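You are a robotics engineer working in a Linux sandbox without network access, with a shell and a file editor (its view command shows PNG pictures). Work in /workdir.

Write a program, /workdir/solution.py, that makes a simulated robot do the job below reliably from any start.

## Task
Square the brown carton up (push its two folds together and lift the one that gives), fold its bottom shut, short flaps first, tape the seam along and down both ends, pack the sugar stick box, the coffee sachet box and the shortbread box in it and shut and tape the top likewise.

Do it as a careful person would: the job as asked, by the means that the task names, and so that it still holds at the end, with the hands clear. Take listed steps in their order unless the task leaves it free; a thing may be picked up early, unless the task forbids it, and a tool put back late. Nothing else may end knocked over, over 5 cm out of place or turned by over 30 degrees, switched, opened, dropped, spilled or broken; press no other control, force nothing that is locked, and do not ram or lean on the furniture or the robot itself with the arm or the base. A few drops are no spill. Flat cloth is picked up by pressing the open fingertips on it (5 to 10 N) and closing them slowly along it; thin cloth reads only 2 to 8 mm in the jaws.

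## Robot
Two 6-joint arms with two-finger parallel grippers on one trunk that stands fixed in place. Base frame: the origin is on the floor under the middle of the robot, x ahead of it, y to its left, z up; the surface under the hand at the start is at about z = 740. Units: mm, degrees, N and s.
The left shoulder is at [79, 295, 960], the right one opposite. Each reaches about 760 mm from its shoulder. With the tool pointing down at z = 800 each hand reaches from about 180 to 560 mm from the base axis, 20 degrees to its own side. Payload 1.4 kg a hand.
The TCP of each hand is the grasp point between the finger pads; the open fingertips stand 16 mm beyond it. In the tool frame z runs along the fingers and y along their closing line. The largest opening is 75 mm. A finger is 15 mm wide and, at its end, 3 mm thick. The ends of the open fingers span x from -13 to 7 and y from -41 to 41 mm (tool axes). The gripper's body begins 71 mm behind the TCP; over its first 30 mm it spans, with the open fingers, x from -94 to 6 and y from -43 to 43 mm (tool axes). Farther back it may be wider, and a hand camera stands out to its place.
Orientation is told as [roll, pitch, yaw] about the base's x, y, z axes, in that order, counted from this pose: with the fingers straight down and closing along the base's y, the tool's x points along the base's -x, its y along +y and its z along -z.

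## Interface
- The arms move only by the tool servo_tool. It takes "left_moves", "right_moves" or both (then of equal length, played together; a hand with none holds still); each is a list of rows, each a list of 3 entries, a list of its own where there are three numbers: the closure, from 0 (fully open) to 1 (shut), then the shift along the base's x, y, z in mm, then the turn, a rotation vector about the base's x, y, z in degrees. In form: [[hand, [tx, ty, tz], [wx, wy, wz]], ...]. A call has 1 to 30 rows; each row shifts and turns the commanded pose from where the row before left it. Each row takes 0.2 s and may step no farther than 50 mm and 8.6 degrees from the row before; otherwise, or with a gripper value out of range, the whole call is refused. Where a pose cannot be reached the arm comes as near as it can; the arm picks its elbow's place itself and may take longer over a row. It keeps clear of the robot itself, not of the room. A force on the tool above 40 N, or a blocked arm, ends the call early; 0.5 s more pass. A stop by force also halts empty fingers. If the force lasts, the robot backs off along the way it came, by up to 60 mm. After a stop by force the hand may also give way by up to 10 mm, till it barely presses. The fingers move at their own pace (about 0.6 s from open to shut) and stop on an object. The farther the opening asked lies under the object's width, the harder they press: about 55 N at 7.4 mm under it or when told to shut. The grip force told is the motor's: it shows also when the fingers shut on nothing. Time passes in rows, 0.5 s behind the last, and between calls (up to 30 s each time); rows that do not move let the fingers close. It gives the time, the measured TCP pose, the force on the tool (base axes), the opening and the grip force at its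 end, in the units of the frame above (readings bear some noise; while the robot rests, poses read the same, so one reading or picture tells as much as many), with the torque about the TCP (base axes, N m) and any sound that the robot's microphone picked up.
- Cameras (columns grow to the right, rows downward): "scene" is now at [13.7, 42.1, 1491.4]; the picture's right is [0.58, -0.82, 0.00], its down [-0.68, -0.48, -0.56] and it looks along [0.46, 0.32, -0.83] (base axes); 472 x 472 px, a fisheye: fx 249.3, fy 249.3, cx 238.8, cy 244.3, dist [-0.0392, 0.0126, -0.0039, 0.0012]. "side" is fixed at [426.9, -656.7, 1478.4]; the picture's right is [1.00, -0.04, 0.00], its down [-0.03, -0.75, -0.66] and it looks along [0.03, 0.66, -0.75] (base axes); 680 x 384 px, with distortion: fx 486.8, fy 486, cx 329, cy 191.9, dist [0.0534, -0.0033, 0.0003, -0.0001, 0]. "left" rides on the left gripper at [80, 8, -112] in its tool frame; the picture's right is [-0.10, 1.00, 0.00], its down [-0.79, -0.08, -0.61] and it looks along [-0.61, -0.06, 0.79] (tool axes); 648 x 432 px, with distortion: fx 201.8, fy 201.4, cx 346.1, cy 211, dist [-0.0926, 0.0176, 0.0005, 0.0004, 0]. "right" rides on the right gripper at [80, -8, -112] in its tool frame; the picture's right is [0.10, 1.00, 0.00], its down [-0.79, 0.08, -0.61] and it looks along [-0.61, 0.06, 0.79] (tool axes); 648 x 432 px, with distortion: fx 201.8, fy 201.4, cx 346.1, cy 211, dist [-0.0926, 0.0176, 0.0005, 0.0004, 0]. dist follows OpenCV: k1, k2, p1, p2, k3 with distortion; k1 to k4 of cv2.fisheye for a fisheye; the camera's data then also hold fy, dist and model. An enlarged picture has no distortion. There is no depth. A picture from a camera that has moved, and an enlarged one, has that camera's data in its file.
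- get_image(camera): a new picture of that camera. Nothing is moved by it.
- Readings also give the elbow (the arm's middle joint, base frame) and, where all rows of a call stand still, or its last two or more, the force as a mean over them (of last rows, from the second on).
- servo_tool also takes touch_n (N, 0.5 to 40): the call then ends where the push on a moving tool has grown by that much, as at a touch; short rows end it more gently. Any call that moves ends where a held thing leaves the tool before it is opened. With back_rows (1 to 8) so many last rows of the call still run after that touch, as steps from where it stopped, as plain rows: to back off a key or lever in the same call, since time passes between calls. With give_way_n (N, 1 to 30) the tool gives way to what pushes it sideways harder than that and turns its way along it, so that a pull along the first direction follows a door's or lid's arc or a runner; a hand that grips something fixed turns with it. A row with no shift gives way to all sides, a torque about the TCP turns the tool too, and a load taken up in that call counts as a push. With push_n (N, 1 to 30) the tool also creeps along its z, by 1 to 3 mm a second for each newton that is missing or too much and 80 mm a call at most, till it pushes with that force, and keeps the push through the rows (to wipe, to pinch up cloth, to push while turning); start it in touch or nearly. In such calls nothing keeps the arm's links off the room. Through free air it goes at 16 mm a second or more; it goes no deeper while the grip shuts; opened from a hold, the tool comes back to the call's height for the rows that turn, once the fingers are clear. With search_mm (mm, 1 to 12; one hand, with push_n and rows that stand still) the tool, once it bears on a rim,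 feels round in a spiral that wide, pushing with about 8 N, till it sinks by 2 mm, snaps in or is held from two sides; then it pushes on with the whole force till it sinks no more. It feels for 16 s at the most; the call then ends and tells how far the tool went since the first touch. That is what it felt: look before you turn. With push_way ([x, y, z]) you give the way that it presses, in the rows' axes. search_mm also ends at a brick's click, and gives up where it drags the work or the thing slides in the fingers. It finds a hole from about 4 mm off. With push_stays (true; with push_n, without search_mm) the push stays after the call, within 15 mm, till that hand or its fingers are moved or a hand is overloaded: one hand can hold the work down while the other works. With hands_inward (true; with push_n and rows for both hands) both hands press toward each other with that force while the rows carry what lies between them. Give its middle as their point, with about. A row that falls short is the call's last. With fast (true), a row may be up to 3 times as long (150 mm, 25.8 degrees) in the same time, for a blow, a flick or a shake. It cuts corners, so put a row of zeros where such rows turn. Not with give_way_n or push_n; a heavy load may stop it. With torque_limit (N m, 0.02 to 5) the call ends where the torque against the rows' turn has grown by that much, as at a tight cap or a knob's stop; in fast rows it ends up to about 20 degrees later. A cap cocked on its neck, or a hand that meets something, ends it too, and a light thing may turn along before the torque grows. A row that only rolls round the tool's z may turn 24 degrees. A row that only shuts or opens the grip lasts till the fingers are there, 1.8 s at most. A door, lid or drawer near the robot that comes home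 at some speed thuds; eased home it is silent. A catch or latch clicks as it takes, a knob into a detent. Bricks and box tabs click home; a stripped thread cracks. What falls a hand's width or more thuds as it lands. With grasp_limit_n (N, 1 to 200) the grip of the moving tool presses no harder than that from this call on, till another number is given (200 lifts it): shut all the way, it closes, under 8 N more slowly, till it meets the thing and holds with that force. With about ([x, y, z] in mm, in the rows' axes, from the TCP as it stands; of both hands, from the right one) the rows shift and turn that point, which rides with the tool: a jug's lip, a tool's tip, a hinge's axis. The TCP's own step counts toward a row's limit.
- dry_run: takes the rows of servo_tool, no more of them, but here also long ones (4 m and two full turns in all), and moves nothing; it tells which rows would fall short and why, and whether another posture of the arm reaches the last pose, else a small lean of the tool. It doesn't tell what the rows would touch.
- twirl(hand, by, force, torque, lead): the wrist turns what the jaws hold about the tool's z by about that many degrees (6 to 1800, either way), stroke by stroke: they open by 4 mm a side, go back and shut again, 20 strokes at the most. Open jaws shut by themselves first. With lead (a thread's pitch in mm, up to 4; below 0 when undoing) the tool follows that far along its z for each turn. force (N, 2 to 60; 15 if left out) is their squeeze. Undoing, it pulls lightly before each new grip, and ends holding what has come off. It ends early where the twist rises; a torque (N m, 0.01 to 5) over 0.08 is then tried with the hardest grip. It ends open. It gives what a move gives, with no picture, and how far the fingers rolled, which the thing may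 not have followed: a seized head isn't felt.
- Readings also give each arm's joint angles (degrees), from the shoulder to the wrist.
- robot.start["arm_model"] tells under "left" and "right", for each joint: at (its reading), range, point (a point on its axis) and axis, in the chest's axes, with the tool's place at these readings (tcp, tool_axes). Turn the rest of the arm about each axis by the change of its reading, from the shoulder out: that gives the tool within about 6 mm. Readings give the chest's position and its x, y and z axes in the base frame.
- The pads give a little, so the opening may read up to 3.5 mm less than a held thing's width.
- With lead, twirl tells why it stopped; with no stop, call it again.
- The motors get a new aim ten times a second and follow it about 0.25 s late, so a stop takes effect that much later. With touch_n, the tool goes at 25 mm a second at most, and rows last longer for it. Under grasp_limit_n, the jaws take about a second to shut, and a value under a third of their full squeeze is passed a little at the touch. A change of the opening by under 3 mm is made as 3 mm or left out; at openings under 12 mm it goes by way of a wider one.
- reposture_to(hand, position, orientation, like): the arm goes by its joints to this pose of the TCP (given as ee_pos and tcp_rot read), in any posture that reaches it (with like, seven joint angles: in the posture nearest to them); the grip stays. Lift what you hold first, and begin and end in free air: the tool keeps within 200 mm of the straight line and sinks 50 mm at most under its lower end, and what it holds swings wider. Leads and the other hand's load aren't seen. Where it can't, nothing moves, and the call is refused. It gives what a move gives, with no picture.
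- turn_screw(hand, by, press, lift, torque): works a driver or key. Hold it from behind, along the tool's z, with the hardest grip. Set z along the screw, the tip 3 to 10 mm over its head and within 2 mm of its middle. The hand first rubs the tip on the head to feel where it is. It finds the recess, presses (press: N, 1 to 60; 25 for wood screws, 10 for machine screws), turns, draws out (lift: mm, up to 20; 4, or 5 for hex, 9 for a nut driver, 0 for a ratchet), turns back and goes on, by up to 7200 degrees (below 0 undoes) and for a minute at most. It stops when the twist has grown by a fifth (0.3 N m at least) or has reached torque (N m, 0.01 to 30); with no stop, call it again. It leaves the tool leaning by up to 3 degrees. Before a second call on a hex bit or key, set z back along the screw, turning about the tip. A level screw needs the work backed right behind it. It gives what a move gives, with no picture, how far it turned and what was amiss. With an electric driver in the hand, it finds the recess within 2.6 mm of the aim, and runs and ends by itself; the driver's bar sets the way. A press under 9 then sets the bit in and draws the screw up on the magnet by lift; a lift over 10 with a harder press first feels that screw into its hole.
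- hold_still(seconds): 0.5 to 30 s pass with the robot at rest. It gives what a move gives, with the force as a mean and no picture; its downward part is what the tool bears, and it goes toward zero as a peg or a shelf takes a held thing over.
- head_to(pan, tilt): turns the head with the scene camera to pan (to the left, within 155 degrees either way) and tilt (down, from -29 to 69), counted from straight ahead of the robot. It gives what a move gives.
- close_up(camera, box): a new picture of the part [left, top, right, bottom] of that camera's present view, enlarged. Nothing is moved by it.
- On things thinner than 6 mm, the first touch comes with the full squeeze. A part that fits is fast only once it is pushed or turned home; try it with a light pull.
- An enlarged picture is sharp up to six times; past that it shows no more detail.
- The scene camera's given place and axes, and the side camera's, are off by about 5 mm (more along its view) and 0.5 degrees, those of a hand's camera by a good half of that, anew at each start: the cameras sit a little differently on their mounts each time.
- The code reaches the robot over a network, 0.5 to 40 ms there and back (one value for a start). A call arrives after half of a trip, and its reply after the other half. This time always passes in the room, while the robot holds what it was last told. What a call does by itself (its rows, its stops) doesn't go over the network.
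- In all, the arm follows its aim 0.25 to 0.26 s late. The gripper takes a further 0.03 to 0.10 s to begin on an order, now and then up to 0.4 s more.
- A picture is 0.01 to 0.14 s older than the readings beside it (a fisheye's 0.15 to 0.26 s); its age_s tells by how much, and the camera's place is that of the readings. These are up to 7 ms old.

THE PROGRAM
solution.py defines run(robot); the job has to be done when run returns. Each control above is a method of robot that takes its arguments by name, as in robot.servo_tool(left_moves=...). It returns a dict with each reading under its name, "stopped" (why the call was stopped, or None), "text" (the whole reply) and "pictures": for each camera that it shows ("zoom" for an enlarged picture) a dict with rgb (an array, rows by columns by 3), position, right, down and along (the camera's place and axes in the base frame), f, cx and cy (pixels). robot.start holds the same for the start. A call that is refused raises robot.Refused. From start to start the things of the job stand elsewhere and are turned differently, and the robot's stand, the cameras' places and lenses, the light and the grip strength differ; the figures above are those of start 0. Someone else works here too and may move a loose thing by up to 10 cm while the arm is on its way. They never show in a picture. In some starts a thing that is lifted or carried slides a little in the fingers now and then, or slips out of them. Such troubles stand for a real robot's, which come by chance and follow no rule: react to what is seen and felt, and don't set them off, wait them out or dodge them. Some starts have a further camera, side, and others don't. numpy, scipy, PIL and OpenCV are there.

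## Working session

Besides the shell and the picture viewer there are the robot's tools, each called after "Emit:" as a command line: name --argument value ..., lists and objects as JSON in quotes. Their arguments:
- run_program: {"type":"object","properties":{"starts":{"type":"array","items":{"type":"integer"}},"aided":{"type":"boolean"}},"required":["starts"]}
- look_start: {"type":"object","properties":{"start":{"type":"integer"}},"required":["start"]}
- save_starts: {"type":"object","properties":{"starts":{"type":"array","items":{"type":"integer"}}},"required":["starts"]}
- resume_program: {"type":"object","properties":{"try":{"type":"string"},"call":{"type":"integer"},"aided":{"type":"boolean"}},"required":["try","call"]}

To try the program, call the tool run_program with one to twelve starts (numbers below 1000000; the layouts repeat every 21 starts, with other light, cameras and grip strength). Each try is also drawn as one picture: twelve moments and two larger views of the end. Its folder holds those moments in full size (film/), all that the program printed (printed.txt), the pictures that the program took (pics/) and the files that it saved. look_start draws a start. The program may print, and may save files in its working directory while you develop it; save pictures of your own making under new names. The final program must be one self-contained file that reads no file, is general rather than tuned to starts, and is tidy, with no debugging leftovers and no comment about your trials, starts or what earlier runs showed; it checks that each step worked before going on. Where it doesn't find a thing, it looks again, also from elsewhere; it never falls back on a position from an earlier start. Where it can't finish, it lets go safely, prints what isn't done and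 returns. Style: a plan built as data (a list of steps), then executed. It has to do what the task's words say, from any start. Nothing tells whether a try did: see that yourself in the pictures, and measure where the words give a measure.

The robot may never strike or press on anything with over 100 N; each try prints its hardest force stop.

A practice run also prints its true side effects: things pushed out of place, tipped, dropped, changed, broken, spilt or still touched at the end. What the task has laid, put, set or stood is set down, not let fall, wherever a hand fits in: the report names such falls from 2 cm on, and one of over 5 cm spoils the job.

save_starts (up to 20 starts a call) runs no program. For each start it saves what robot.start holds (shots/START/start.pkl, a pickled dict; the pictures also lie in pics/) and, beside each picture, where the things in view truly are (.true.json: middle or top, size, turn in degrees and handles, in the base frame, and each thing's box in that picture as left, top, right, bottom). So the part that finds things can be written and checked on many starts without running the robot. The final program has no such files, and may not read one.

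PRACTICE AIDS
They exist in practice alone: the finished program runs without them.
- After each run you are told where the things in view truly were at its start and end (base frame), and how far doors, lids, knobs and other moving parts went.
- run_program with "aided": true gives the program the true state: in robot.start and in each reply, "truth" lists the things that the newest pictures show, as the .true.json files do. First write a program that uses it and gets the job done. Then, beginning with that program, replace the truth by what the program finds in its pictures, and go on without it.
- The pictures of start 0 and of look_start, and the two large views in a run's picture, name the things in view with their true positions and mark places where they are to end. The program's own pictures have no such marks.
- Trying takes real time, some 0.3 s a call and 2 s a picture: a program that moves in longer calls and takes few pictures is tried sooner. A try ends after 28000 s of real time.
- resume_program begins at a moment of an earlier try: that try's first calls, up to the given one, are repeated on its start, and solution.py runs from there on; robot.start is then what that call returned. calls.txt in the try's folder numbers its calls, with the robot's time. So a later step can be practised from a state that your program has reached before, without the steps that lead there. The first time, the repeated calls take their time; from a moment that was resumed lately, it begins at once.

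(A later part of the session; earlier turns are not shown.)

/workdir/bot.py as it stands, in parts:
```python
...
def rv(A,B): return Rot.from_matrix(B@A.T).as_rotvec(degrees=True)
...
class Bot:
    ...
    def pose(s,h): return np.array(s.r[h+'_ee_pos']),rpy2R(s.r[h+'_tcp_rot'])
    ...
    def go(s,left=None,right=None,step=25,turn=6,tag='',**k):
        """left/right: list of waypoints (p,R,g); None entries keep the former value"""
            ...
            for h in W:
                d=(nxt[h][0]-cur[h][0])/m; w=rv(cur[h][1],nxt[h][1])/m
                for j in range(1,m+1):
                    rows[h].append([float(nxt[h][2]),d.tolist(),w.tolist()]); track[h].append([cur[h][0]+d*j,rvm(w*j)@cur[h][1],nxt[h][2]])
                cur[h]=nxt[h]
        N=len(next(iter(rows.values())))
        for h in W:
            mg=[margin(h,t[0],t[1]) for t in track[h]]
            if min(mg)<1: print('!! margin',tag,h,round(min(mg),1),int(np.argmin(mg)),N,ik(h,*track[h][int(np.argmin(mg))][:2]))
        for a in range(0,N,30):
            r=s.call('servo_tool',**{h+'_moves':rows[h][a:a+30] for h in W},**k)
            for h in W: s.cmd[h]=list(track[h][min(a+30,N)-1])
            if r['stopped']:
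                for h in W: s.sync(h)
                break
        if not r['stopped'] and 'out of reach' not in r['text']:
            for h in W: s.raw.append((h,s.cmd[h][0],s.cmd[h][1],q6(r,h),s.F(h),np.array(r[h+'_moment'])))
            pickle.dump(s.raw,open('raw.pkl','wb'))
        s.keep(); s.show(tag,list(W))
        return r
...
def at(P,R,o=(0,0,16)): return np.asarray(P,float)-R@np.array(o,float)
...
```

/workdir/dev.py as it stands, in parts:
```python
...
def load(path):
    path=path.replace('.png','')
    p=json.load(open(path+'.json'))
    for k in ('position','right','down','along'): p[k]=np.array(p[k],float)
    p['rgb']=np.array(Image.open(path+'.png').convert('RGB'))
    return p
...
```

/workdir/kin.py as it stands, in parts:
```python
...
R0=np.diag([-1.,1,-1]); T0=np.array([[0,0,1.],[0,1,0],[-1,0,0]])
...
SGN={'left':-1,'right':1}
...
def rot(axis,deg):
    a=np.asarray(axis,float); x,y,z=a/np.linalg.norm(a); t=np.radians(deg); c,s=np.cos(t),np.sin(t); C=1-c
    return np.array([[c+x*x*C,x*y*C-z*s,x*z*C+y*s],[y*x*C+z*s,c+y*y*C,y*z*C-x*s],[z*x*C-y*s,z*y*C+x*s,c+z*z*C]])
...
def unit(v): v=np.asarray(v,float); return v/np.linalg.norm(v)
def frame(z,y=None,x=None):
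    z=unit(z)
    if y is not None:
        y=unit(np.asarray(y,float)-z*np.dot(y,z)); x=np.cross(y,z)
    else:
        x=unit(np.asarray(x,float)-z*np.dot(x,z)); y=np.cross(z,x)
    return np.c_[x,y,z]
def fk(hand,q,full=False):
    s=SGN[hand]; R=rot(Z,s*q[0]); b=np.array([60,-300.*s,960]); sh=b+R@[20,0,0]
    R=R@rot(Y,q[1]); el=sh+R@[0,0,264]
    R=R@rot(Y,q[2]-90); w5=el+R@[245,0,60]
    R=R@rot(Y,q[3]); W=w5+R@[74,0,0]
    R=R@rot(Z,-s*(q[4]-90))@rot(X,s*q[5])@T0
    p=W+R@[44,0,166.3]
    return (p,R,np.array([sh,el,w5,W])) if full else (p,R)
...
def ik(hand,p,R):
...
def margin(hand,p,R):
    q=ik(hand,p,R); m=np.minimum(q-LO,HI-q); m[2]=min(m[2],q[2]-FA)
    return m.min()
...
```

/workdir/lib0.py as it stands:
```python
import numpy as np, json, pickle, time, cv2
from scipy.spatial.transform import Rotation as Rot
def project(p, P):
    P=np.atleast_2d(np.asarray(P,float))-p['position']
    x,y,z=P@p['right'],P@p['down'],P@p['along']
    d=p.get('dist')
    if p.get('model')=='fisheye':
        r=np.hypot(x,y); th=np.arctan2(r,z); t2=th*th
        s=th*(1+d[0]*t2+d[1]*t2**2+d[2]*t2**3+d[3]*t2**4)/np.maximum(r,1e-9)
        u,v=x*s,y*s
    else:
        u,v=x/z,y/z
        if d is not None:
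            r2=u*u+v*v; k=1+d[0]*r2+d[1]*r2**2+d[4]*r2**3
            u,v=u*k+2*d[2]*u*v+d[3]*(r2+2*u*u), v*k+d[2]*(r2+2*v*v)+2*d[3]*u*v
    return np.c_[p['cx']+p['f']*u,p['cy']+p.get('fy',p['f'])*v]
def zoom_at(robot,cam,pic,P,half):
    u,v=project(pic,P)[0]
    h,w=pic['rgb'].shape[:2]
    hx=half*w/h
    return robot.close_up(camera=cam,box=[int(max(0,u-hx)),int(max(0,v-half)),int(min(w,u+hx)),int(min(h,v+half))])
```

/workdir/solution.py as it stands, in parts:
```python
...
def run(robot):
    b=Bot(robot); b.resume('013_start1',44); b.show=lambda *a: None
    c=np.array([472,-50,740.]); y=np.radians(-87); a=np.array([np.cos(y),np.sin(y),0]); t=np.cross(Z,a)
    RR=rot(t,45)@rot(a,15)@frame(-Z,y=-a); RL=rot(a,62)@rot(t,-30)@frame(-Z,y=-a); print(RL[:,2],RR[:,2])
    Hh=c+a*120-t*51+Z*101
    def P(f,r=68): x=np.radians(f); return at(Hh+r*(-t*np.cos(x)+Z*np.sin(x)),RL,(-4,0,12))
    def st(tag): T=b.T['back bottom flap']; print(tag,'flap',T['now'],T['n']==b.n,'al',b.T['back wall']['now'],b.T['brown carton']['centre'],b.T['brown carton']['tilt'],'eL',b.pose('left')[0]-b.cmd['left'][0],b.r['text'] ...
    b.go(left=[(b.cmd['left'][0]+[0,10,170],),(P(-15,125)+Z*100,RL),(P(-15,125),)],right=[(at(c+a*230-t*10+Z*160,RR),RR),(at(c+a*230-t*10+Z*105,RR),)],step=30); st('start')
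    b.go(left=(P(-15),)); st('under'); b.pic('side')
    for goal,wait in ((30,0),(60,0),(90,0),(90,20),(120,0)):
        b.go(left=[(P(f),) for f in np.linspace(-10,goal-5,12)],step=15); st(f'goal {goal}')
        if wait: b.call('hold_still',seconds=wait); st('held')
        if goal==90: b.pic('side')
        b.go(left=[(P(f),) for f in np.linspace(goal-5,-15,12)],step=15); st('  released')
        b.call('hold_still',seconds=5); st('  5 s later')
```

Emit:
resume_program --try "013_start1" --call 44 --aided true

```text
start 1: the program ran to its end; ended at 129 s after 21 calls; force stops 0; side effects: none; picture: runs/027_start1/film.png
truly, at the start (base frame, mm): brown carton middle [471.0, -60.0, 742.0], turned -88.0 degrees; sugar stick box middle [330.0, 179.0, 758.0], turned 31.0 degrees; brown carton inside top [427.0, -62.0, 828.0], turned -88.0 degrees; coffee sachet box middle [462.0, 197.0, 760.0], turned -97.0 degrees; shortbread box middle [582.0, 190.0, 757.0], turned 12.0 degrees; brown carton left bottom flap middle [380.0, -29.0, 749.0], turned to 0.0 degrees (shut 90.0, open 0.0); brown carton front bottom flap middle [377.0, -64.0, 742.0], turned to 0.0 degrees (shut 90.0, open 0.0); brown carton back bottom flap middle [384.0, -234.0, 752.0], turned to 0.0 degrees (shut 90.0, open 0.0); brown carton left wall middle [470.0, -25.0, 749.0], turned to 2.0 degrees (shut 90.0, open 0.0); brown carton right bottom flap middle [390.0, -269.0, 745.0], turned to -0.0 degrees (shut 90.0, open 0.0); brown carton back wall middle [478.0, -230.0, 752.0], turned to 178.0 degrees (shut 90.0, open 0.0); brown carton left top flap middle [559.0, -21.0, 749.0], turned to 0.0 degrees (shut 90.0, open 0.0); brown carton right wall middle [480.0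, -265.0, 745.0], turned to 2.0 degrees (shut 90.0, open 0.0); brown carton front top flap middle [565.0, -56.0, 742.0], turned to 0.0 degrees (shut 90.0, open 0.0); brown carton back top flap middle [572.0, -226.0, 752.0], turned to 0.0 degrees (shut 90.0, open 0.0); brown carton right top flap middle [570.0, -261.0, 745.0], turned to -0.0 degrees (shut 90.0, open 0.0)
truly, at the end (base frame, mm): brown carton middle [472.0, -50.0, 742.0], turned -87.0 degrees; sugar stick box middle [330.0, 179.0, 758.0], turned 31.0 degrees; brown carton inside top [427.0, -52.0, 828.0], turned -87.0 degrees; coffee sachet box middle [462.0, 197.0, 760.0], turned -97.0 degrees; shortbread box middle [582.0, 190.0, 757.0], turned 12.0 degrees; brown carton back bottom flap middle [385.0, -193.0, 843.0], turned to 0.2 degrees (shut 90.0, open 0.0); brown carton right wall middle [481.0, -240.0, 791.0], turned to 35.2 degrees (shut 90.0, open 0.0); brown carton back wall middle [478.0, -188.0, 844.0], turned to 144.8 degrees (shut 90.0, open 0.0); brown carton right bottom flap middle [391.0, -244.0, 791.0], turned to -0.3 degrees (shut 90.0, open 0.0); brown carton right top flap middle [571.0, -235.0, 791.0], turned to -0.1 degrees (shut 90.0, open 0.0); brown carton back top flap middle [572.0, -184.0, 844.0], turned to 0.1 degrees (shut 90.0, open 0.0); brown carton left bottom flap middle [379.0, -3.0, 794.0], turned to 0.0 degrees (shut 90.0, open 0.0); brown carton front bottom flap middle [378.0, -54.0, 742.0], turned to 0.1 degrees (shut 90.0, open 0.0); red tape gun middle [602.0, -469.0, 769.0], turned 18.0 degrees; brown carton left wall middle [469.0, 2.0, 794.0], turned to 35.2 degrees (shut 90.0, open 0.0); brown carton left top flap middle [559.0, 6.0, 794.0], turned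 to 1.0 degrees (shut 90.0, open 0.0)
truly, parts that move: brown carton left bottom flap turns from 90 (shut) to 0 (open) degrees: 0 at the start, 0 to 0 on the way, 0 at the end; brown carton front bottom flap turns from 90 (shut) to 0 (open) degrees: 0 at the start, 0 to 0.1 on the way, 0.1 at the end; brown carton back bottom flap turns from 90 (shut) to 0 (open) degrees: 0 at the start, 0 to 0.2 on the way, 0.2 at the end; brown carton left wall turns from 90 (shut) to 0 (open) degrees: 2 at the start, 2 to 35.2 on the way, 35.2 at the end; brown carton right bottom flap turns from 90 (shut) to 0 (open) degrees: -0 at the start, -0.3 to -0 on the way, -0.3 at the end; brown carton back wall turns from 90 (shut) to 0 (open) degrees: 178 at the start, 144.8 to 178 on the way, 144.8 at the end; brown carton left top flap turns from 90 (shut) to 0 (open) degrees: 0 at the start, 0 to 1 on the way, 1 at the end; brown carton right wall turns from 90 (shut) to 0 (open) degrees: 2 at the start, 2 to 35.2 on the way, 35.2 at the end
[ 0.8 -0.5 -0.4] [ 0.2  0.7 -0.7]
start flap 0.2 True al 144.8 [472.0, -50.0, 742.0] 0 eL [-2.2  1.4 91.5] .0, 1.0, 0.0], [0.0, 0.0, 1.0]]
head pan, tilt: [-9.9, 57.9]
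under flap 0.2 True al 144.8 [472.0, -50.0, 742.0] 0 eL [-3.2 -0.2 92.4] 
goal 30 flap 0.2 True al 144.8 [472.0, -50.0, 742.0] 0 eL [-2.6  1.5 85.4] 
  released flap 0.2 True al 144.8 [472.0, -50.0, 742.0] 0 eL [-1.9  1.1 94.9] 
  5 s later flap 0.2 True al 144.8 [472.0, -50.0, 742.0] 0 eL [-2.   1.2 94.7] 
goal 60 flap 0.2 True al 144.8 [472.0, -50.0, 742.0] 0 eL [-2.9  0.2 89.5] 
  released flap 0.2 True al 144.8 [472.0, -50.0, 742.0] 0 eL [-1.9  1.  94.5] 
  5 s later flap 0.2 True al 144.8 [472.0, -50.0, 742.0] 0 eL [-2.3  1.  94.4] 
goal 90 flap 0.2 True al 144.8 [472.0, -50.0, 742.0] 0 eL [-3.8  0.8 94. ] 
  released flap 0.2 True al 144.8 [472.0, -50.0, 742.0] 0 eL [-1.6  1.3 94.9] 
  5 s later flap 0.2 True al 144.8 [472.0, -50.0, 742.0] 0 eL [-2.1  1.1 94.9] 
goal 90 flap 0.2 True al 144.8 [472.0, -50.0, 742.0] 0 eL [-3.7  1.  92.2] 
held flap 0.2 True al 144.8 [472.0, -50.0, 742.0] 0 eL [-3.3  1.2 92.8] 
  released flap 0.2 True al 144.8 [472.0, -50.0, 742.0] 0 eL [-2.9  0.1 94.4] 
  5 s later flap 0.2 True al 144.8 [472.0, -50.0, 742.0] 0 eL [-3.   0.2 94.3] 
goal 120 flap 0.2 True al 144.8 [472.0, -50.0, 742.0] 0 eL [-4.4  2.1 92. ] 
  released flap 0.2 True al 144.8 [472.0, -50.0, 742.0] 0 eL [-2.7  0.7 94.5] 
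  5 s later flap 0.2 True al 144.8 [472.0, -50.0, 742.0] 0 eL [-2.8  0.7 94.4]
```

```bash
cd /workdir
python3 - <<'E'
s=open('bot.py').read()
s=s.replace("            if r['stopped']:\n","            if r['stopped'] or 'out of reach' in r['text']:\n                print('!!',tag,r['stopped'],[l[:200] for l in r['text'].split('\\n') if 'out of reach' in l])\n")
open('bot.py','w').write(s)
s=open('solution.py').read()
s=s.replace("RR=rot(t,45)@rot(a,15)@frame(-Z,y=-a); RL=rot(a,62)@rot(t,-30)@frame(-Z,y=-a)","RR=rot(t,-40)@rot(a,15)@frame(-Z,y=-a); RL=rot(a,55)@rot(t,35)@frame(-Z,y=-a)")
s=s.replace("Hh=c+a*120","Hh=c+a*170").replace("a*230-t*10","a*60-t*10")
s=s.replace("b.go(left=[(b.cmd['left'][0]+[0,10,170],),(P(-15,125)+Z*100,RL),(P(-15,125),)],right=[(at(","b.go(left=(b.cmd['left'][0]+[0,10,170],)); b.go(right=[(b.cmd['right'][0]+[0,0,40],),(P(-15,125)+Z*100,RL),(P(-15,125),)],left=[(at(")
s=s.replace("b.go(left=(P(","b.go(right=(P(").replace("b.go(left=[(P(","b.go(right=[(P(").replace("b.pose('left')[0]-b.cmd['left'][0],b.r['text'][-60:] if 'reach' in b.r['text'] else ''","b.pose('right')[0]-b.cmd['right'][0]")
open('solution.py','w').write(s)
E
cat solution.py | sed -n 6,14p
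```

```text
    c=np.array([472,-50,740.]); y=np.radians(-87); a=np.array([np.cos(y),np.sin(y),0]); t=np.cross(Z,a)
    RR=rot(t,-40)@rot(a,15)@frame(-Z,y=-a); RL=rot(a,55)@rot(t,35)@frame(-Z,y=-a); print(RL[:,2],RR[:,2])
    Hh=c+a*170-t*51+Z*101
    def P(f,r=68): x=np.radians(f); return at(Hh+r*(-t*np.cos(x)+Z*np.sin(x)),RL,(-4,0,12))
    def st(tag): T=b.T['back bottom flap']; print(tag,'flap',T['now'],T['n']==b.n,'al',b.T['back wall']['now'],b.T['brown carton']['centre'],b.T['brown carton']['tilt'],'eL',b.pose('right')[0]-b.cmd['right'][0])
    b.go(left=(b.cmd['left'][0]+[0,10,170],)); b.go(right=[(b.cmd['right'][0]+[0,0,40],),(P(-15,125)+Z*100,RL),(P(-15,125),)],left=[(at(c+a*60-t*10+Z*160,RR),RR),(at(c+a*60-t*10+Z*105,RR),)],step=30); st('start')
    b.go(right=(P(-15),)); st('under'); b.pic('side')
    for goal,wait in ((30,0),(60,0),(90,0),(90,20),(120,0)):
        b.go(right=[(P(f),) for f in np.linspace(-10,goal-5,12)],step=15); st(f'goal {goal}')
```

Emit:
resume_program --try "013_start1" --call 44 --aided true

```text
start 1: the program ran to its end; ended at 131 s after 22 calls; force stops 0; side effects: none; picture: runs/028_start1/film.png
truly, at the start (base frame, mm): brown carton middle [471.0, -60.0, 742.0], turned -88.0 degrees; sugar stick box middle [330.0, 179.0, 758.0], turned 31.0 degrees; brown carton inside top [427.0, -62.0, 828.0], turned -88.0 degrees; coffee sachet box middle [462.0, 197.0, 760.0], turned -97.0 degrees; shortbread box middle [582.0, 190.0, 757.0], turned 12.0 degrees; brown carton left bottom flap middle [380.0, -29.0, 749.0], turned to 0.0 degrees (shut 90.0, open 0.0); brown carton front bottom flap middle [377.0, -64.0, 742.0], turned to 0.0 degrees (shut 90.0, open 0.0); brown carton back bottom flap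 middle [384.0, -234.0, 752.0], turned to 0.0 degrees (shut 90.0, open 0.0); brown carton left wall middle [470.0, -25.0, 749.0], turned to 2.0 degrees (shut 90.0, open 0.0); brown carton right bottom flap middle [390.0, -269.0, 745.0], turned to -0.0 degrees (shut 90.0, open 0.0); brown carton back wall middle [478.0, -230.0, 752.0], turned to 178.0 degrees (shut 90.0, open 0.0); brown carton left top flap middle [559.0, -21.0, 749.0], turned to 0.0 degrees (shut 90.0, open 0.0); brown carton right wall middle [480.0, -265.0, 745.0], turned to 2.0 degrees (shut 90.0, open 0.0); brown carton front top flap middle [565.0, -56.0, 742.0], turned to 0.0 degrees (shut 90.0, open 0.0); brown carton back top flap middle [572.0, -226.0, 752.0], turned to 0.0 degrees (shut 90.0, open 0.0); brown carton right top flap middle [570.0, -261.0, 745.0], turned to -0.0 degrees (shut 90.0, open 0.0)
truly, at the end (base frame, mm): brown carton middle [488.0, -36.0, 742.0], turned -86.0 degrees; sugar stick box middle [330.0, 179.0, 758.0], turned 31.0 degrees; brown carton inside top [443.0, -39.0, 828.0], turned -86.0 degrees; coffee sachet box middle [462.0, 197.0, 760.0], turned -97.0 degrees; shortbread box middle [582.0, 190.0, 757.0], turned 12.0 degrees; brown carton back bottom flap middle [404.0, -194.0, 820.0], turned to 0.8 degrees (shut 90.0, open 0.0); brown carton right bottom flap middle [411.0, -238.0, 779.0], turned to -0.3 degrees (shut 90.0, open 0.0); brown carton back wall middle [497.0, -188.0, 820.0], turned to 154.0 degrees (shut 90.0, open 0.0); brown carton left wall middle [485.0, 9.0, 783.0], turned to 26.0 degrees (shut 90.0, open 0.0); brown carton left bottom flap middle [395.0, 3.0, 783.0], turned to 0.0 degrees (shut 90.0, open 0.0); brown carton front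 bottom flap middle [394.0, -42.0, 742.0], turned to 0.1 degrees (shut 90.0, open 0.0); brown carton right wall middle [500.0, -233.0, 779.0], turned to 26.0 degrees (shut 90.0, open 0.0); brown carton back top flap middle [591.0, -182.0, 820.0], turned to 0.1 degrees (shut 90.0, open 0.0); brown carton left top flap middle [574.0, 14.0, 782.0], turned to 0.9 degrees (shut 90.0, open 0.0); brown carton front top flap middle [581.0, -30.0, 742.0], turned to 0.4 degrees (shut 90.0, open 0.0); brown carton right top flap middle [590.0, -227.0, 779.0], turned to -0.1 degrees (shut 90.0, open 0.0)
truly, parts that move: brown carton left bottom flap turns from 90 (shut) to 0 (open) degrees: 0 at the start, 0 to 0 on the way, 0 at the end; brown carton front bottom flap turns from 90 (shut) to 0 (open) degrees: 0 at the start, 0 to 0.1 on the way, 0.1 at the end; brown carton back bottom flap turns from 90 (shut) to 0 (open) degrees: 0 at the start, 0 to 0.8 on the way, 0.8 at the end; brown carton left wall turns from 90 (shut) to 0 (open) degrees: 2 at the start, 2 to 35.2 on the way, 26 at the end; brown carton right bottom flap turns from 90 (shut) to 0 (open) degrees: -0 at the start, -0.3 to -0 on the way, -0.3 at the end; brown carton back wall turns from 90 (shut) to 0 (open) degrees: 178 at the start, 144.8 to 178 on the way, 154 at the end; brown carton left top flap turns from 90 (shut) to 0 (open) degrees: 0 at the start, 0 to 1 on the way, 0.9 at the end; brown carton right wall turns from 90 (shut) to 0 (open) degrees: 2 at the start, 2 to 35.2 on the way, 26 at the end
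[ 0.6  0.6 -0.5] [ 0.3 -0.6 -0.7]
!!  None ["right hand out of reach, approached as far as the arm can: row 19 (row 19: the arm would meet the robot's body; short by 25.0 mm and 0.0 degrees)"]
start flap 0.2 True al 145.5 [472.0, -49.0, 742.0] 0 eL [0. 0. 0.]
under flap 0.7 True al 153.4 [487.0, -36.0, 742.0] 0 eL [-1.9 -0.6 -2.4]
goal 30 flap 0.7 True al 153.4 [487.0, -36.0, 742.0] 0 eL [-0.8  1.2 -2.5]
  released flap 0.8 True al 153.8 [487.0, -36.0, 742.0] 0 eL [ 0.1  0.1 -0.2]
  5 s later flap 0.8 True al 153.8 [487.0, -36.0, 742.0] 0 eL [-0.1  0.1 -0.2]
goal 60 flap 0.8 True al 153.8 [487.0, -36.0, 742.0] 0 eL [-0.7  0.3 -0.5]
  released flap 0.8 True al 153.8 [487.0, -36.0, 742.0] 0 eL [-0.1  0.5  0.9]
  5 s later flap 0.8 True al 153.8 [487.0, -36.0, 742.0] 0 eL [-0.2  0.2  0.9]
goal 90 flap 0.8 True al 153.8 [487.0, -36.0, 742.0] 0 eL [-1.1 -0.1 -0.9]
  released flap 0.8 True al 153.9 [488.0, -36.0, 742.0] 0 eL [ 0.1 -0.4 -0.3]
  5 s later flap 0.8 True al 154.0 [488.0, -36.0, 742.0] 0 eL [-0.1 -0.1 -0.6]
goal 90 flap 0.8 True al 154.0 [488.0, -36.0, 742.0] 0 eL [-2.6 -0.1 -1.6]
held flap 0.8 True al 154.0 [488.0, -36.0, 742.0] 0 eL [-1.8 -0.3 -1. ]
  released flap 0.8 True al 154.0 [488.0, -36.0, 742.0] 0 eL [-0.2  0.7  0.6]
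  5 s later flap 0.8 True al 154.0 [488.0, -36.0, 742.0] 0 eL [-0.3  0.7  0.6]
goal 120 flap 0.8 True al 154.0 [488.0, -36.0, 742.0] 0 eL [-3.6 -0.9 -1.5]
  released flap 0.8 True al 154.0 [488.0, -36.0, 742.0] 0 eL [ 0.2 -0.7  0.5]
  5 s later flap 0.8 True al 154.0 [488.0, -36.0, 742.0] 0 eL [-0.1 -0.6  0.4]
```

```bash
cd /workdir; cat > solution.py <<'E'
import sys,warnings; sys.path.insert(0,'/workdir'); warnings.simplefilter('ignore')
from bot import *
def run(robot):
    b=Bot(robot)
    b.go(left=(np.array([200,600,1000.]),rot(Z,60)@R0,1),right=(np.array([420,-250,950.]),rot(Y,-20)@R0,1),step=45,turn=8)
    p0,R1=b.cmd['right'][:2]; rng=np.random.default_rng(0); out=[]
    while len(out)<700:
        p=rng.uniform([150,-450,750],[450,50,1000]); R=rot(Z,rng.uniform(-60,70))@rot(Y,rng.uniform(-70,15))@rot(X,rng.uniform(-40,80))@R0@rot(Z,rng.uniform(-110,110))
        far=p+unit([p[0]-60,p[1]+300,0])*0+[120,0,30]
        if margin('right',p,R)<3 or margin('right',far,R)<3: continue
        rows=[[1.,(far-p0).tolist(),rv(R1,R).tolist()],[1.,(p-far).tolist(),[0,0,0]]]
        try: txt=robot.dry_run(right_moves=rows)['text']
        except robot.Refused as e: txt='REF '+str(e)
        out.append((p,R,far,txt))
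        if len(out)<6: print(txt)
    pickle.dump(out,open('dry.pkl','wb'))
E
```

```text
(no output)
```

Emit:
run_program --starts '[1]' --aided true

```text
start 1: the program ran to its end; ended at 20 s after 701 calls; force stops 0; side effects: none; picture: runs/029_start1/film.png
truly, at the start (base frame, mm): brown carton middle [471.0, -60.0, 742.0], turned -88.0 degrees; sugar stick box middle [330.0, 179.0, 758.0], turned 31.0 degrees; brown carton inside top [427.0, -62.0, 828.0], turned -88.0 degrees; coffee sachet box middle [462.0, 197.0, 760.0], turned -97.0 degrees; shortbread box middle [582.0, 190.0, 757.0], turned 12.0 degrees; brown carton left bottom flap middle [380.0, -29.0, 749.0], turned to 0.0 degrees (shut 90.0, open 0.0); brown carton front bottom flap middle [377.0, -64.0, 742.0], turned to 0.0 degrees (shut 90.0, open 0.0); brown carton back bottom flap middle [384.0, -234.0, 752.0], turned to 0.0 degrees (shut 90.0, open 0.0); brown carton left wall middle [470.0, -25.0, 749.0], turned to 2.0 degrees (shut 90.0, open 0.0); brown carton right bottom flap middle [390.0, -269.0, 745.0], turned to -0.0 degrees (shut 90.0, open 0.0); brown carton back wall middle [478.0, -230.0, 752.0], turned to 178.0 degrees (shut 90.0, open 0.0); brown carton left top flap middle [559.0, -21.0, 749.0], turned to 0.0 degrees (shut 90.0, open 0.0); brown carton right wall middle [480.0, -265.0, 745.0], turned to 2.0 degrees (shut 90.0, open 0.0); brown carton front top flap middle [565.0, -56.0, 742.0], turned to 0.0 degrees (shut 90.0, open 0.0); brown carton back top flap middle [572.0, -226.0, 752.0], turned to 0.0 degrees (shut 90.0, open 0.0); brown carton right top flap middle [570.0, -261.0, 745.0], turned to -0.0 degrees (shut 90.0,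 open 0.0)
truly, at the end (base frame, mm): brown carton middle [471.0, -60.0, 742.0], turned -88.0 degrees; sugar stick box middle [330.0, 179.0, 758.0], turned 31.0 degrees; brown carton inside top [427.0, -62.0, 828.0], turned -88.0 degrees; coffee sachet box middle [462.0, 197.0, 760.0], turned -97.0 degrees; shortbread box middle [582.0, 190.0, 757.0], turned 12.0 degrees; brown carton back bottom flap middle [384.0, -234.0, 752.0], turned to 0.0 degrees (shut 90.0, open 0.0); brown carton back wall middle [478.0, -230.0, 752.0], turned to 178.0 degrees (shut 90.0, open 0.0); brown carton right bottom flap middle [390.0, -269.0, 745.0], turned to -0.0 degrees (shut 90.0, open 0.0); brown carton right wall middle [480.0, -265.0, 745.0], turned to 2.0 degrees (shut 90.0, open 0.0); brown carton back top flap middle [572.0, -226.0, 752.0], turned to 0.0 degrees (shut 90.0, open 0.0); brown carton right top flap middle [570.0, -261.0, 745.0], turned to -0.0 degrees (shut 90.0, open 0.0); brown carton front bottom flap middle [377.0, -64.0, 742.0], turned to 0.0 degrees (shut 90.0, open 0.0); brown carton left bottom flap middle [380.0, -29.0, 749.0], turned to 0.0 degrees (shut 90.0, open 0.0); brown carton left wall middle [470.0, -25.0, 749.0], turned to 2.0 degrees (shut 90.0, open 0.0); brown carton front top flap middle [565.0, -56.0, 742.0], turned to 0.0 degrees (shut 90.0, open 0.0); brown carton left top flap middle [559.0, -21.0, 749.0], turned to 0.0 degrees (shut 90.0, open 0.0)
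truly, parts that move: brown carton left bottom flap turns from 90 (shut) to 0 (open) degrees: 0 at the start, 0 to 0 on the way, 0 at the end; brown carton front bottom flap turns from 90 (shut) to 0 (open) degrees: 0 at the start, 0 to 0 on the way, 0 at the end; brown carton back bottom flap turns from 90 (shut) to 0 (open) degrees: 0 at the start, 0 to 0 on the way, 0 at the end; brown carton left wall turns from 90 (shut) to 0 (open) degrees: 2 at the start, 2 to 2 on the way, 2 at the end; brown carton right bottom flap turns from 90 (shut) to 0 (open) degrees: -0 at the start, -0 to -0 on the way, -0 at the end; brown carton back wall turns from 90 (shut) to 0 (open) degrees: 178 at the start, 178 to 178 on the way, 178 at the end; brown carton left top flap turns from 90 (shut) to 0 (open) degrees: 0 at the start, 0 to 0 on the way, 0 at the end; brown carton right wall turns from 90 (shut) to 0 (open) degrees: 2 at the start, 2 to 2 on the way, 2 at the end
#1 t=2.6  l p[ 198.8  600.  1001.4] e[-1.2  0.   1.4] er[ 0.3 -0.1  0. ] F[ -3.9 -10.3  -5.2] w0.0 | r p[ 419.7 -249.3  951.2] e[-0.3  0.7  1.2] er[-0.2  0.2 -0.3] F[-4.  -0.3 -3.2] w0.0 
right hand would fall short: row 2 (row 2: the arm would meet the robot's body; short by 25.0 mm and 0.0 degrees; no clear posture reaches the last pose from here; it does with the tool turned by [-6.0, 13.0, 5.0] degrees about the base axes)
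every row is in reach
every row is in reach
every row is in reach
every row is in reach
```

```bash
cd /workdir; cat > v/fitbody.py <<'E'
import pickle,re,sys
sys.path.insert(0,'.')
from kin import *
from collections import Counter
np.set_printoptions(precision=0,suppress=True,linewidth=200)
D=pickle.load(open('runs/029_start1/dry.pkl','rb'))
print(Counter(re.sub(r'[-\d.]+','#',t.split(';')[0])[:110] for *_,t in D))
def pts(p,R):
    q=ik('right',p,R); _,_,J=fk('right',q,True); sh,el,w5,W=J
    L=[(p+R@[88,-8,-122],18),(p+R@[-44,0,-100],45),(p+R@[-44,40,-85],15),(p+R@[-44,-40,-85],15),(p+R@[0,0,10],8),(W,40),(w5,40),(w5+(el-w5)*.3,40)]
    return np.array([l[0] for l in L]),np.array([l[1] for l in L])
rows=[]
for p,R,far,t in D:
    if 'every row' in t: rows.append((0,p,R))
    elif 'row 2' in t.split('(')[0] and 'row 1' not in t and 'body' in t:
        s=float(re.search(r'short by ([\d.]+) mm',t)[1]); rows.append((1,p+unit(far-p)*s,R))
ok=[pts(p,R)[0] for k,p,R in rows if k==0]; bad=[pts(p,R)[0] for k,p,R in rows if k==1]
ok=np.array(ok); bad=np.array(bad); print(len(ok),len(bad))
import cv2
im=np.full((700,1600,3),255,np.uint8)
for S,col in ((ok,(0,160,0)),(bad,(0,0,255))):
    for P in S:
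        for j,off in ((0,0),(5,1),(6,2),(1,3)):
            x,y,z=P[j]; cv2.circle(im,(int(off*400+x),int(1200-z)),2,col,-1)
            if z<960: cv2.circle(im,(int(off*400+x),int(500-y*.35)),2,col,-1)
for o in range(4):
    for x in (0,100,200): cv2.line(im,(o*400+x,0),(o*400+x,700),(200,200,200))
for z in (800,900,1000): cv2.line(im,(0,1200-z),(1600,1200-z),(200,200,200))
cv2.imwrite('v/a.png',im)
pickle.dump(rows,open('v/rows.pkl','wb'))
E
python3 v/fitbody.py
```

```text
Counter({'every row is in reach': 607, "right hand would fall short: row # (row #: the arm would meet the robot's body": 93})
607 93
```

View /workdir/v/a.png

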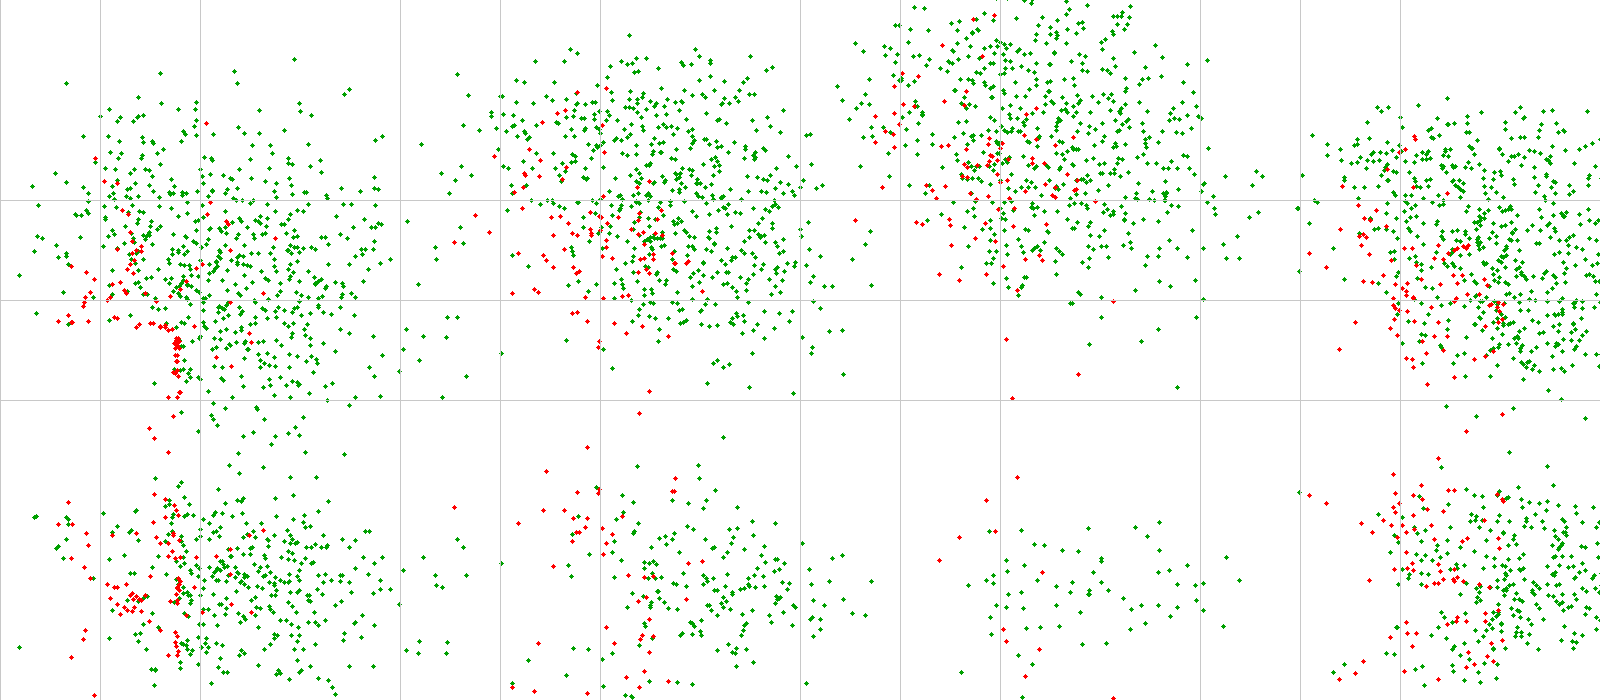

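```bash
cd /workdir; cat >> kin.py <<'E'
def body(h,p,R):
    """clearance (mm) of hand and wrist to the shelf and the shoulder base"""
    sh,el,w5,W=fk(h,ik(h,p,R),True)[2]; s=SGN[h]
    P=np.array([p+R@[88,-8*s,-122],p+R@[44,-4*s,-135],p+R@[-44,0,-100],p+R@[-70,40,-85],p+R@[-70,-40,-85],p+R@[0,0,10],W,w5,w5+(el-w5)*.3]); r=np.array([25,15,45,20,20,15,50,50,45])
    d1=np.hypot(np.maximum(P[:,0]-155,0),np.maximum(abs(P[:,2]-835)-22,0))
    d2=np.hypot(np.maximum(np.hypot(P[:,0]-60,P[:,1]+300*s)-62,0),np.maximum(P[:,2]-990,0))
    return (np.minimum(d1,d2)-r).min()
E
python3 - <<'E'
import pickle
from kin import *
rows=pickle.load(open('v/rows.pkl','rb'))
ok=np.array([body('right',p,R) for k,p,R in rows if k==0]); bad=np.array([body('right',p,R) for k,p,R in rows if k==1])
print(np.sort(ok)[:30].round(),np.sort(bad)[-30:].round())
s=open('bot.py').read()
s=s.replace("            if min(mg)<1: print(","            bd=min(body(h,t[0],t[1]) for t in track[h])\n            if bd<3: print('!! body',tag,h,round(bd))\n            if min(mg)<1: print(")
open('bot.py','w').write(s)
s=open('solution.py').read()
E
cp runs/028_start1/solution.py solution.py
python3 - <<'E'
s=open('/workdir/solution.py').read()
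s=s.replace("RL=rot(a,55)@rot(t,35)@frame(-Z,y=-a)","RL=rot(a,55)@rot(t,35)@frame(-Z,y=-a)@rot(Z,-85)").replace("(-4,0,12)","(0,0,12)")
open('/workdir/solution.py','w').write(s)
import sys; sys.path.insert(0,'/workdir')
from bot import *
c=np.array([472,-50,740.]); y=np.radians(-87); a=np.array([np.cos(y),np.sin(y),0]); t=np.cross(Z,a)
for ro in (-85,85):
    RL=rot(a,55)@rot(t,35)@frame(-Z,y=-a)@rot(Z,ro);Hh=c+a*170-t*51+Z*101
    def P(f,r=68): x=np.radians(f); return at(Hh+r*(-t*np.cos(x)+Z*np.sin(x)),RL,(0,0,12))
    print(RL[:,0].round(2).tolist(),[(round(margin('right',p,RL)),round(body('right',p,RL))) for p in (P(-15,125),P(-15),P(90))])
E
```

```text
[-38. -25. -25. -19. -15. -12.  -9.  -8.  -8.  -7.  -6.  -6.  -6.  -5.
  -4.  -3.  -3.  -2.  -2.  -2.  -2.  -1.  -1.  -1.  -1.   0.   1.   1.
   1.   2.] [-2. -2. -2. -2. -1. -1. -1. -1. -1. -0. -0.  0.  1.  1.  1.  2.  2.  3.
  3.  3.  4.  8. 10. 11. 11. 15. 17. 22. 24. 27.]
[0.46, -0.79, -0.4] [(-11, -50), (1, -2), (22, 80)]
[-0.56, 0.79, 0.26] [(7, 9), (16, 58), (33, 112)]
```

```bash
cd /workdir; sed -i 's/rot(Z,-85)/rot(Z,85)/; s/P(-15,125)/P(-15,115)/g' solution.py
```

```text
(no output)
```

Emit:
resume_program --try "013_start1" --call 44 --aided true

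```text
start 1: the program ran to its end; ended at 132 s after 22 calls; force stops 0; side effects: none; picture: runs/030_start1/film.png
truly, at the start (base frame, mm): brown carton middle [471.0, -60.0, 742.0], turned -88.0 degrees; sugar stick box middle [330.0, 179.0, 758.0], turned 31.0 degrees; brown carton inside top [427.0, -62.0, 828.0], turned -88.0 degrees; coffee sachet box middle [462.0, 197.0, 760.0], turned -97.0 degrees; shortbread box middle [582.0, 190.0, 757.0], turned 12.0 degrees; brown carton left bottom flap middle [380.0, -29.0, 749.0], turned to 0.0 degrees (shut 90.0, open 0.0); brown carton front bottom flap middle [377.0, -64.0, 742.0], turned to 0.0 degrees (shut 90.0, open 0.0); brown carton back bottom flap middle [384.0, -234.0, 752.0], turned to 0.0 degrees (shut 90.0, open 0.0); brown carton left wall middle [470.0, -25.0, 749.0], turned to 2.0 degrees (shut 90.0, open 0.0); brown carton right bottom flap middle [390.0, -269.0, 745.0], turned to -0.0 degrees (shut 90.0, open 0.0); brown carton back wall middle [478.0, -230.0, 752.0], turned to 178.0 degrees (shut 90.0, open 0.0); brown carton left top flap middle [559.0, -21.0, 749.0], turned to 0.0 degrees (shut 90.0, open 0.0); brown carton right wall middle [480.0, -265.0, 745.0], turned to 2.0 degrees (shut 90.0, open 0.0); brown carton front top flap middle [565.0, -56.0, 742.0], turned to 0.0 degrees (shut 90.0, open 0.0); brown carton back top flap middle [572.0, -226.0, 752.0], turned to 0.0 degrees (shut 90.0, open 0.0); brown carton right top flap middle [570.0, -261.0, 745.0], turned to -0.0 degrees (shut 90.0, open 0.0)
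truly, at the end (base frame, mm): brown carton middle [479.0, -45.0, 742.0], turned -84.0 degrees; sugar stick box middle [330.0, 179.0, 758.0], turned 31.0 degrees; brown carton inside top [434.0, -50.0, 828.0], turned -84.0 degrees; coffee sachet box middle [462.0, 197.0, 760.0], turned -97.0 degrees; shortbread box middle [582.0, 190.0, 757.0], turned 12.0 degrees; brown carton back bottom flap middle [401.0, -206.0, 821.0], turned to 0.5 degrees (shut 90.0, open 0.0); brown carton right bottom flap middle [409.0, -250.0, 780.0], turned to -0.2 degrees (shut 90.0, open 0.0); brown carton back wall middle [494.0, -197.0, 821.0], turned to 153.5 degrees (shut 90.0, open 0.0); brown carton left wall middle [474.0, -1.0, 783.0], turned to 26.5 degrees (shut 90.0, open 0.0); brown carton left bottom flap middle [385.0, -10.0, 783.0], turned to 0.0 degrees (shut 90.0, open 0.0); brown carton front bottom flap middle [385.0, -55.0, 742.0], turned to 0.2 degrees (shut 90.0, open 0.0); brown carton right wall middle [499.0, -241.0, 780.0], turned to 26.5 degrees (shut 90.0, open 0.0); brown carton back top flap middle [587.0, -187.0, 821.0], turned to 0.1 degrees (shut 90.0, open 0.0); brown carton left top flap middle [564.0, 8.0, 783.0], turned to 0.4 degrees (shut 90.0, open 0.0); brown carton front top flap middle [572.0, -36.0, 742.0], turned to 1.0 degrees (shut 90.0, open 0.0); brown carton right top flap middle [588.0, -232.0, 780.0], turned to -0.1 degrees (shut 90.0, open 0.0)
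truly, parts that move: brown carton left bottom flap turns from 90 (shut) to 0 (open) degrees: 0 at the start, 0 to 0 on the way, 0 at the end; brown carton front bottom flap turns from 90 (shut) to 0 (open) degrees: 0 at the start, 0 to 0.2 on the way, 0.2 at the end; brown carton back bottom flap turns from 90 (shut) to 0 (open) degrees: 0 at the start, -0.8 to 0.5 on the way, 0.5 at the end; brown carton left wall turns from 90 (shut) to 0 (open) degrees: 2 at the start, 2 to 35.2 on the way, 26.5 at the end; brown carton right bottom flap turns from 90 (shut) to 0 (open) degrees: -0 at the start, -0.3 to -0 on the way, -0.2 at the end; brown carton back wall turns from 90 (shut) to 0 (open) degrees: 178 at the start, 144.8 to 178 on the way, 153.5 at the end; brown carton left top flap turns from 90 (shut) to 0 (open) degrees: 0 at the start, 0 to 1 on the way, 0.4 at the end; brown carton right wall turns from 90 (shut) to 0 (open) degrees: 2 at the start, 2 to 35.2 on the way, 26.5 at the end
[ 0.6  0.6 -0.5] [ 0.3 -0.6 -0.7]
start flap 0.2 True al 145.3 [472.0, -50.0, 742.0] 0 eL [-0.2  0.2  1.1]
under flap 0.2 True al 145.4 [477.0, -46.0, 742.0] 0 eL [-1.9  0.5 -0.8]
goal 30 flap -0.8 True al 146.9 [478.0, -46.0, 742.0] 0 eL [-0.2  1.4 -1.5]
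  released flap 0.4 True al 153.1 [479.0, -46.0, 742.0] 0 eL [-0.6  1.2 -0. ]
  5 s later flap 0.4 True al 153.1 [479.0, -46.0, 742.0] 0 eL [-0.5  1.   0.1]
goal 60 flap 0.4 True al 153.1 [479.0, -46.0, 742.0] 0 eL [-1.2  1.2 -1.2]
  released flap 0.4 True al 153.1 [479.0, -46.0, 742.0] 0 eL [-2.5  1.   0.5]
  5 s later flap 0.4 True al 153.1 [479.0, -46.0, 742.0] 0 eL [-2.4  1.   0.5]
goal 90 flap 0.4 True al 153.1 [479.0, -46.0, 742.0] 0 eL [-1.1  0.7  0.5]
  released flap 0.5 True al 153.5 [479.0, -45.0, 742.0] 0 eL [-1.4  1.6 -1.1]
  5 s later flap 0.5 True al 153.5 [479.0, -45.0, 742.0] 0 eL [-1.2  1.3 -1. ]
goal 90 flap 0.5 True al 153.5 [479.0, -45.0, 742.0] 0 eL [-2.4  0.2  0.5]
held flap 0.5 True al 153.5 [479.0, -45.0, 742.0] 0 eL [-2.   0.4  0.7]
  released flap 0.5 True al 153.5 [479.0, -45.0, 742.0] 0 eL [-2.2  1.6  0.8]
  5 s later flap 0.5 True al 153.5 [479.0, -45.0, 742.0] 0 eL [-2.1  1.5  0.9]
goal 120 flap 0.5 True al 153.5 [479.0, -45.0, 742.0] 0 eL [-2.9  0.2  0.1]
  released flap 0.5 True al 153.5 [479.0, -45.0, 742.0] 0 eL [-1.9  1.5  0.3]
  5 s later flap 0.5 True al 153.5 [479.0, -45.0, 742.0] 0 eL [-1.8  0.5  0.4]
```

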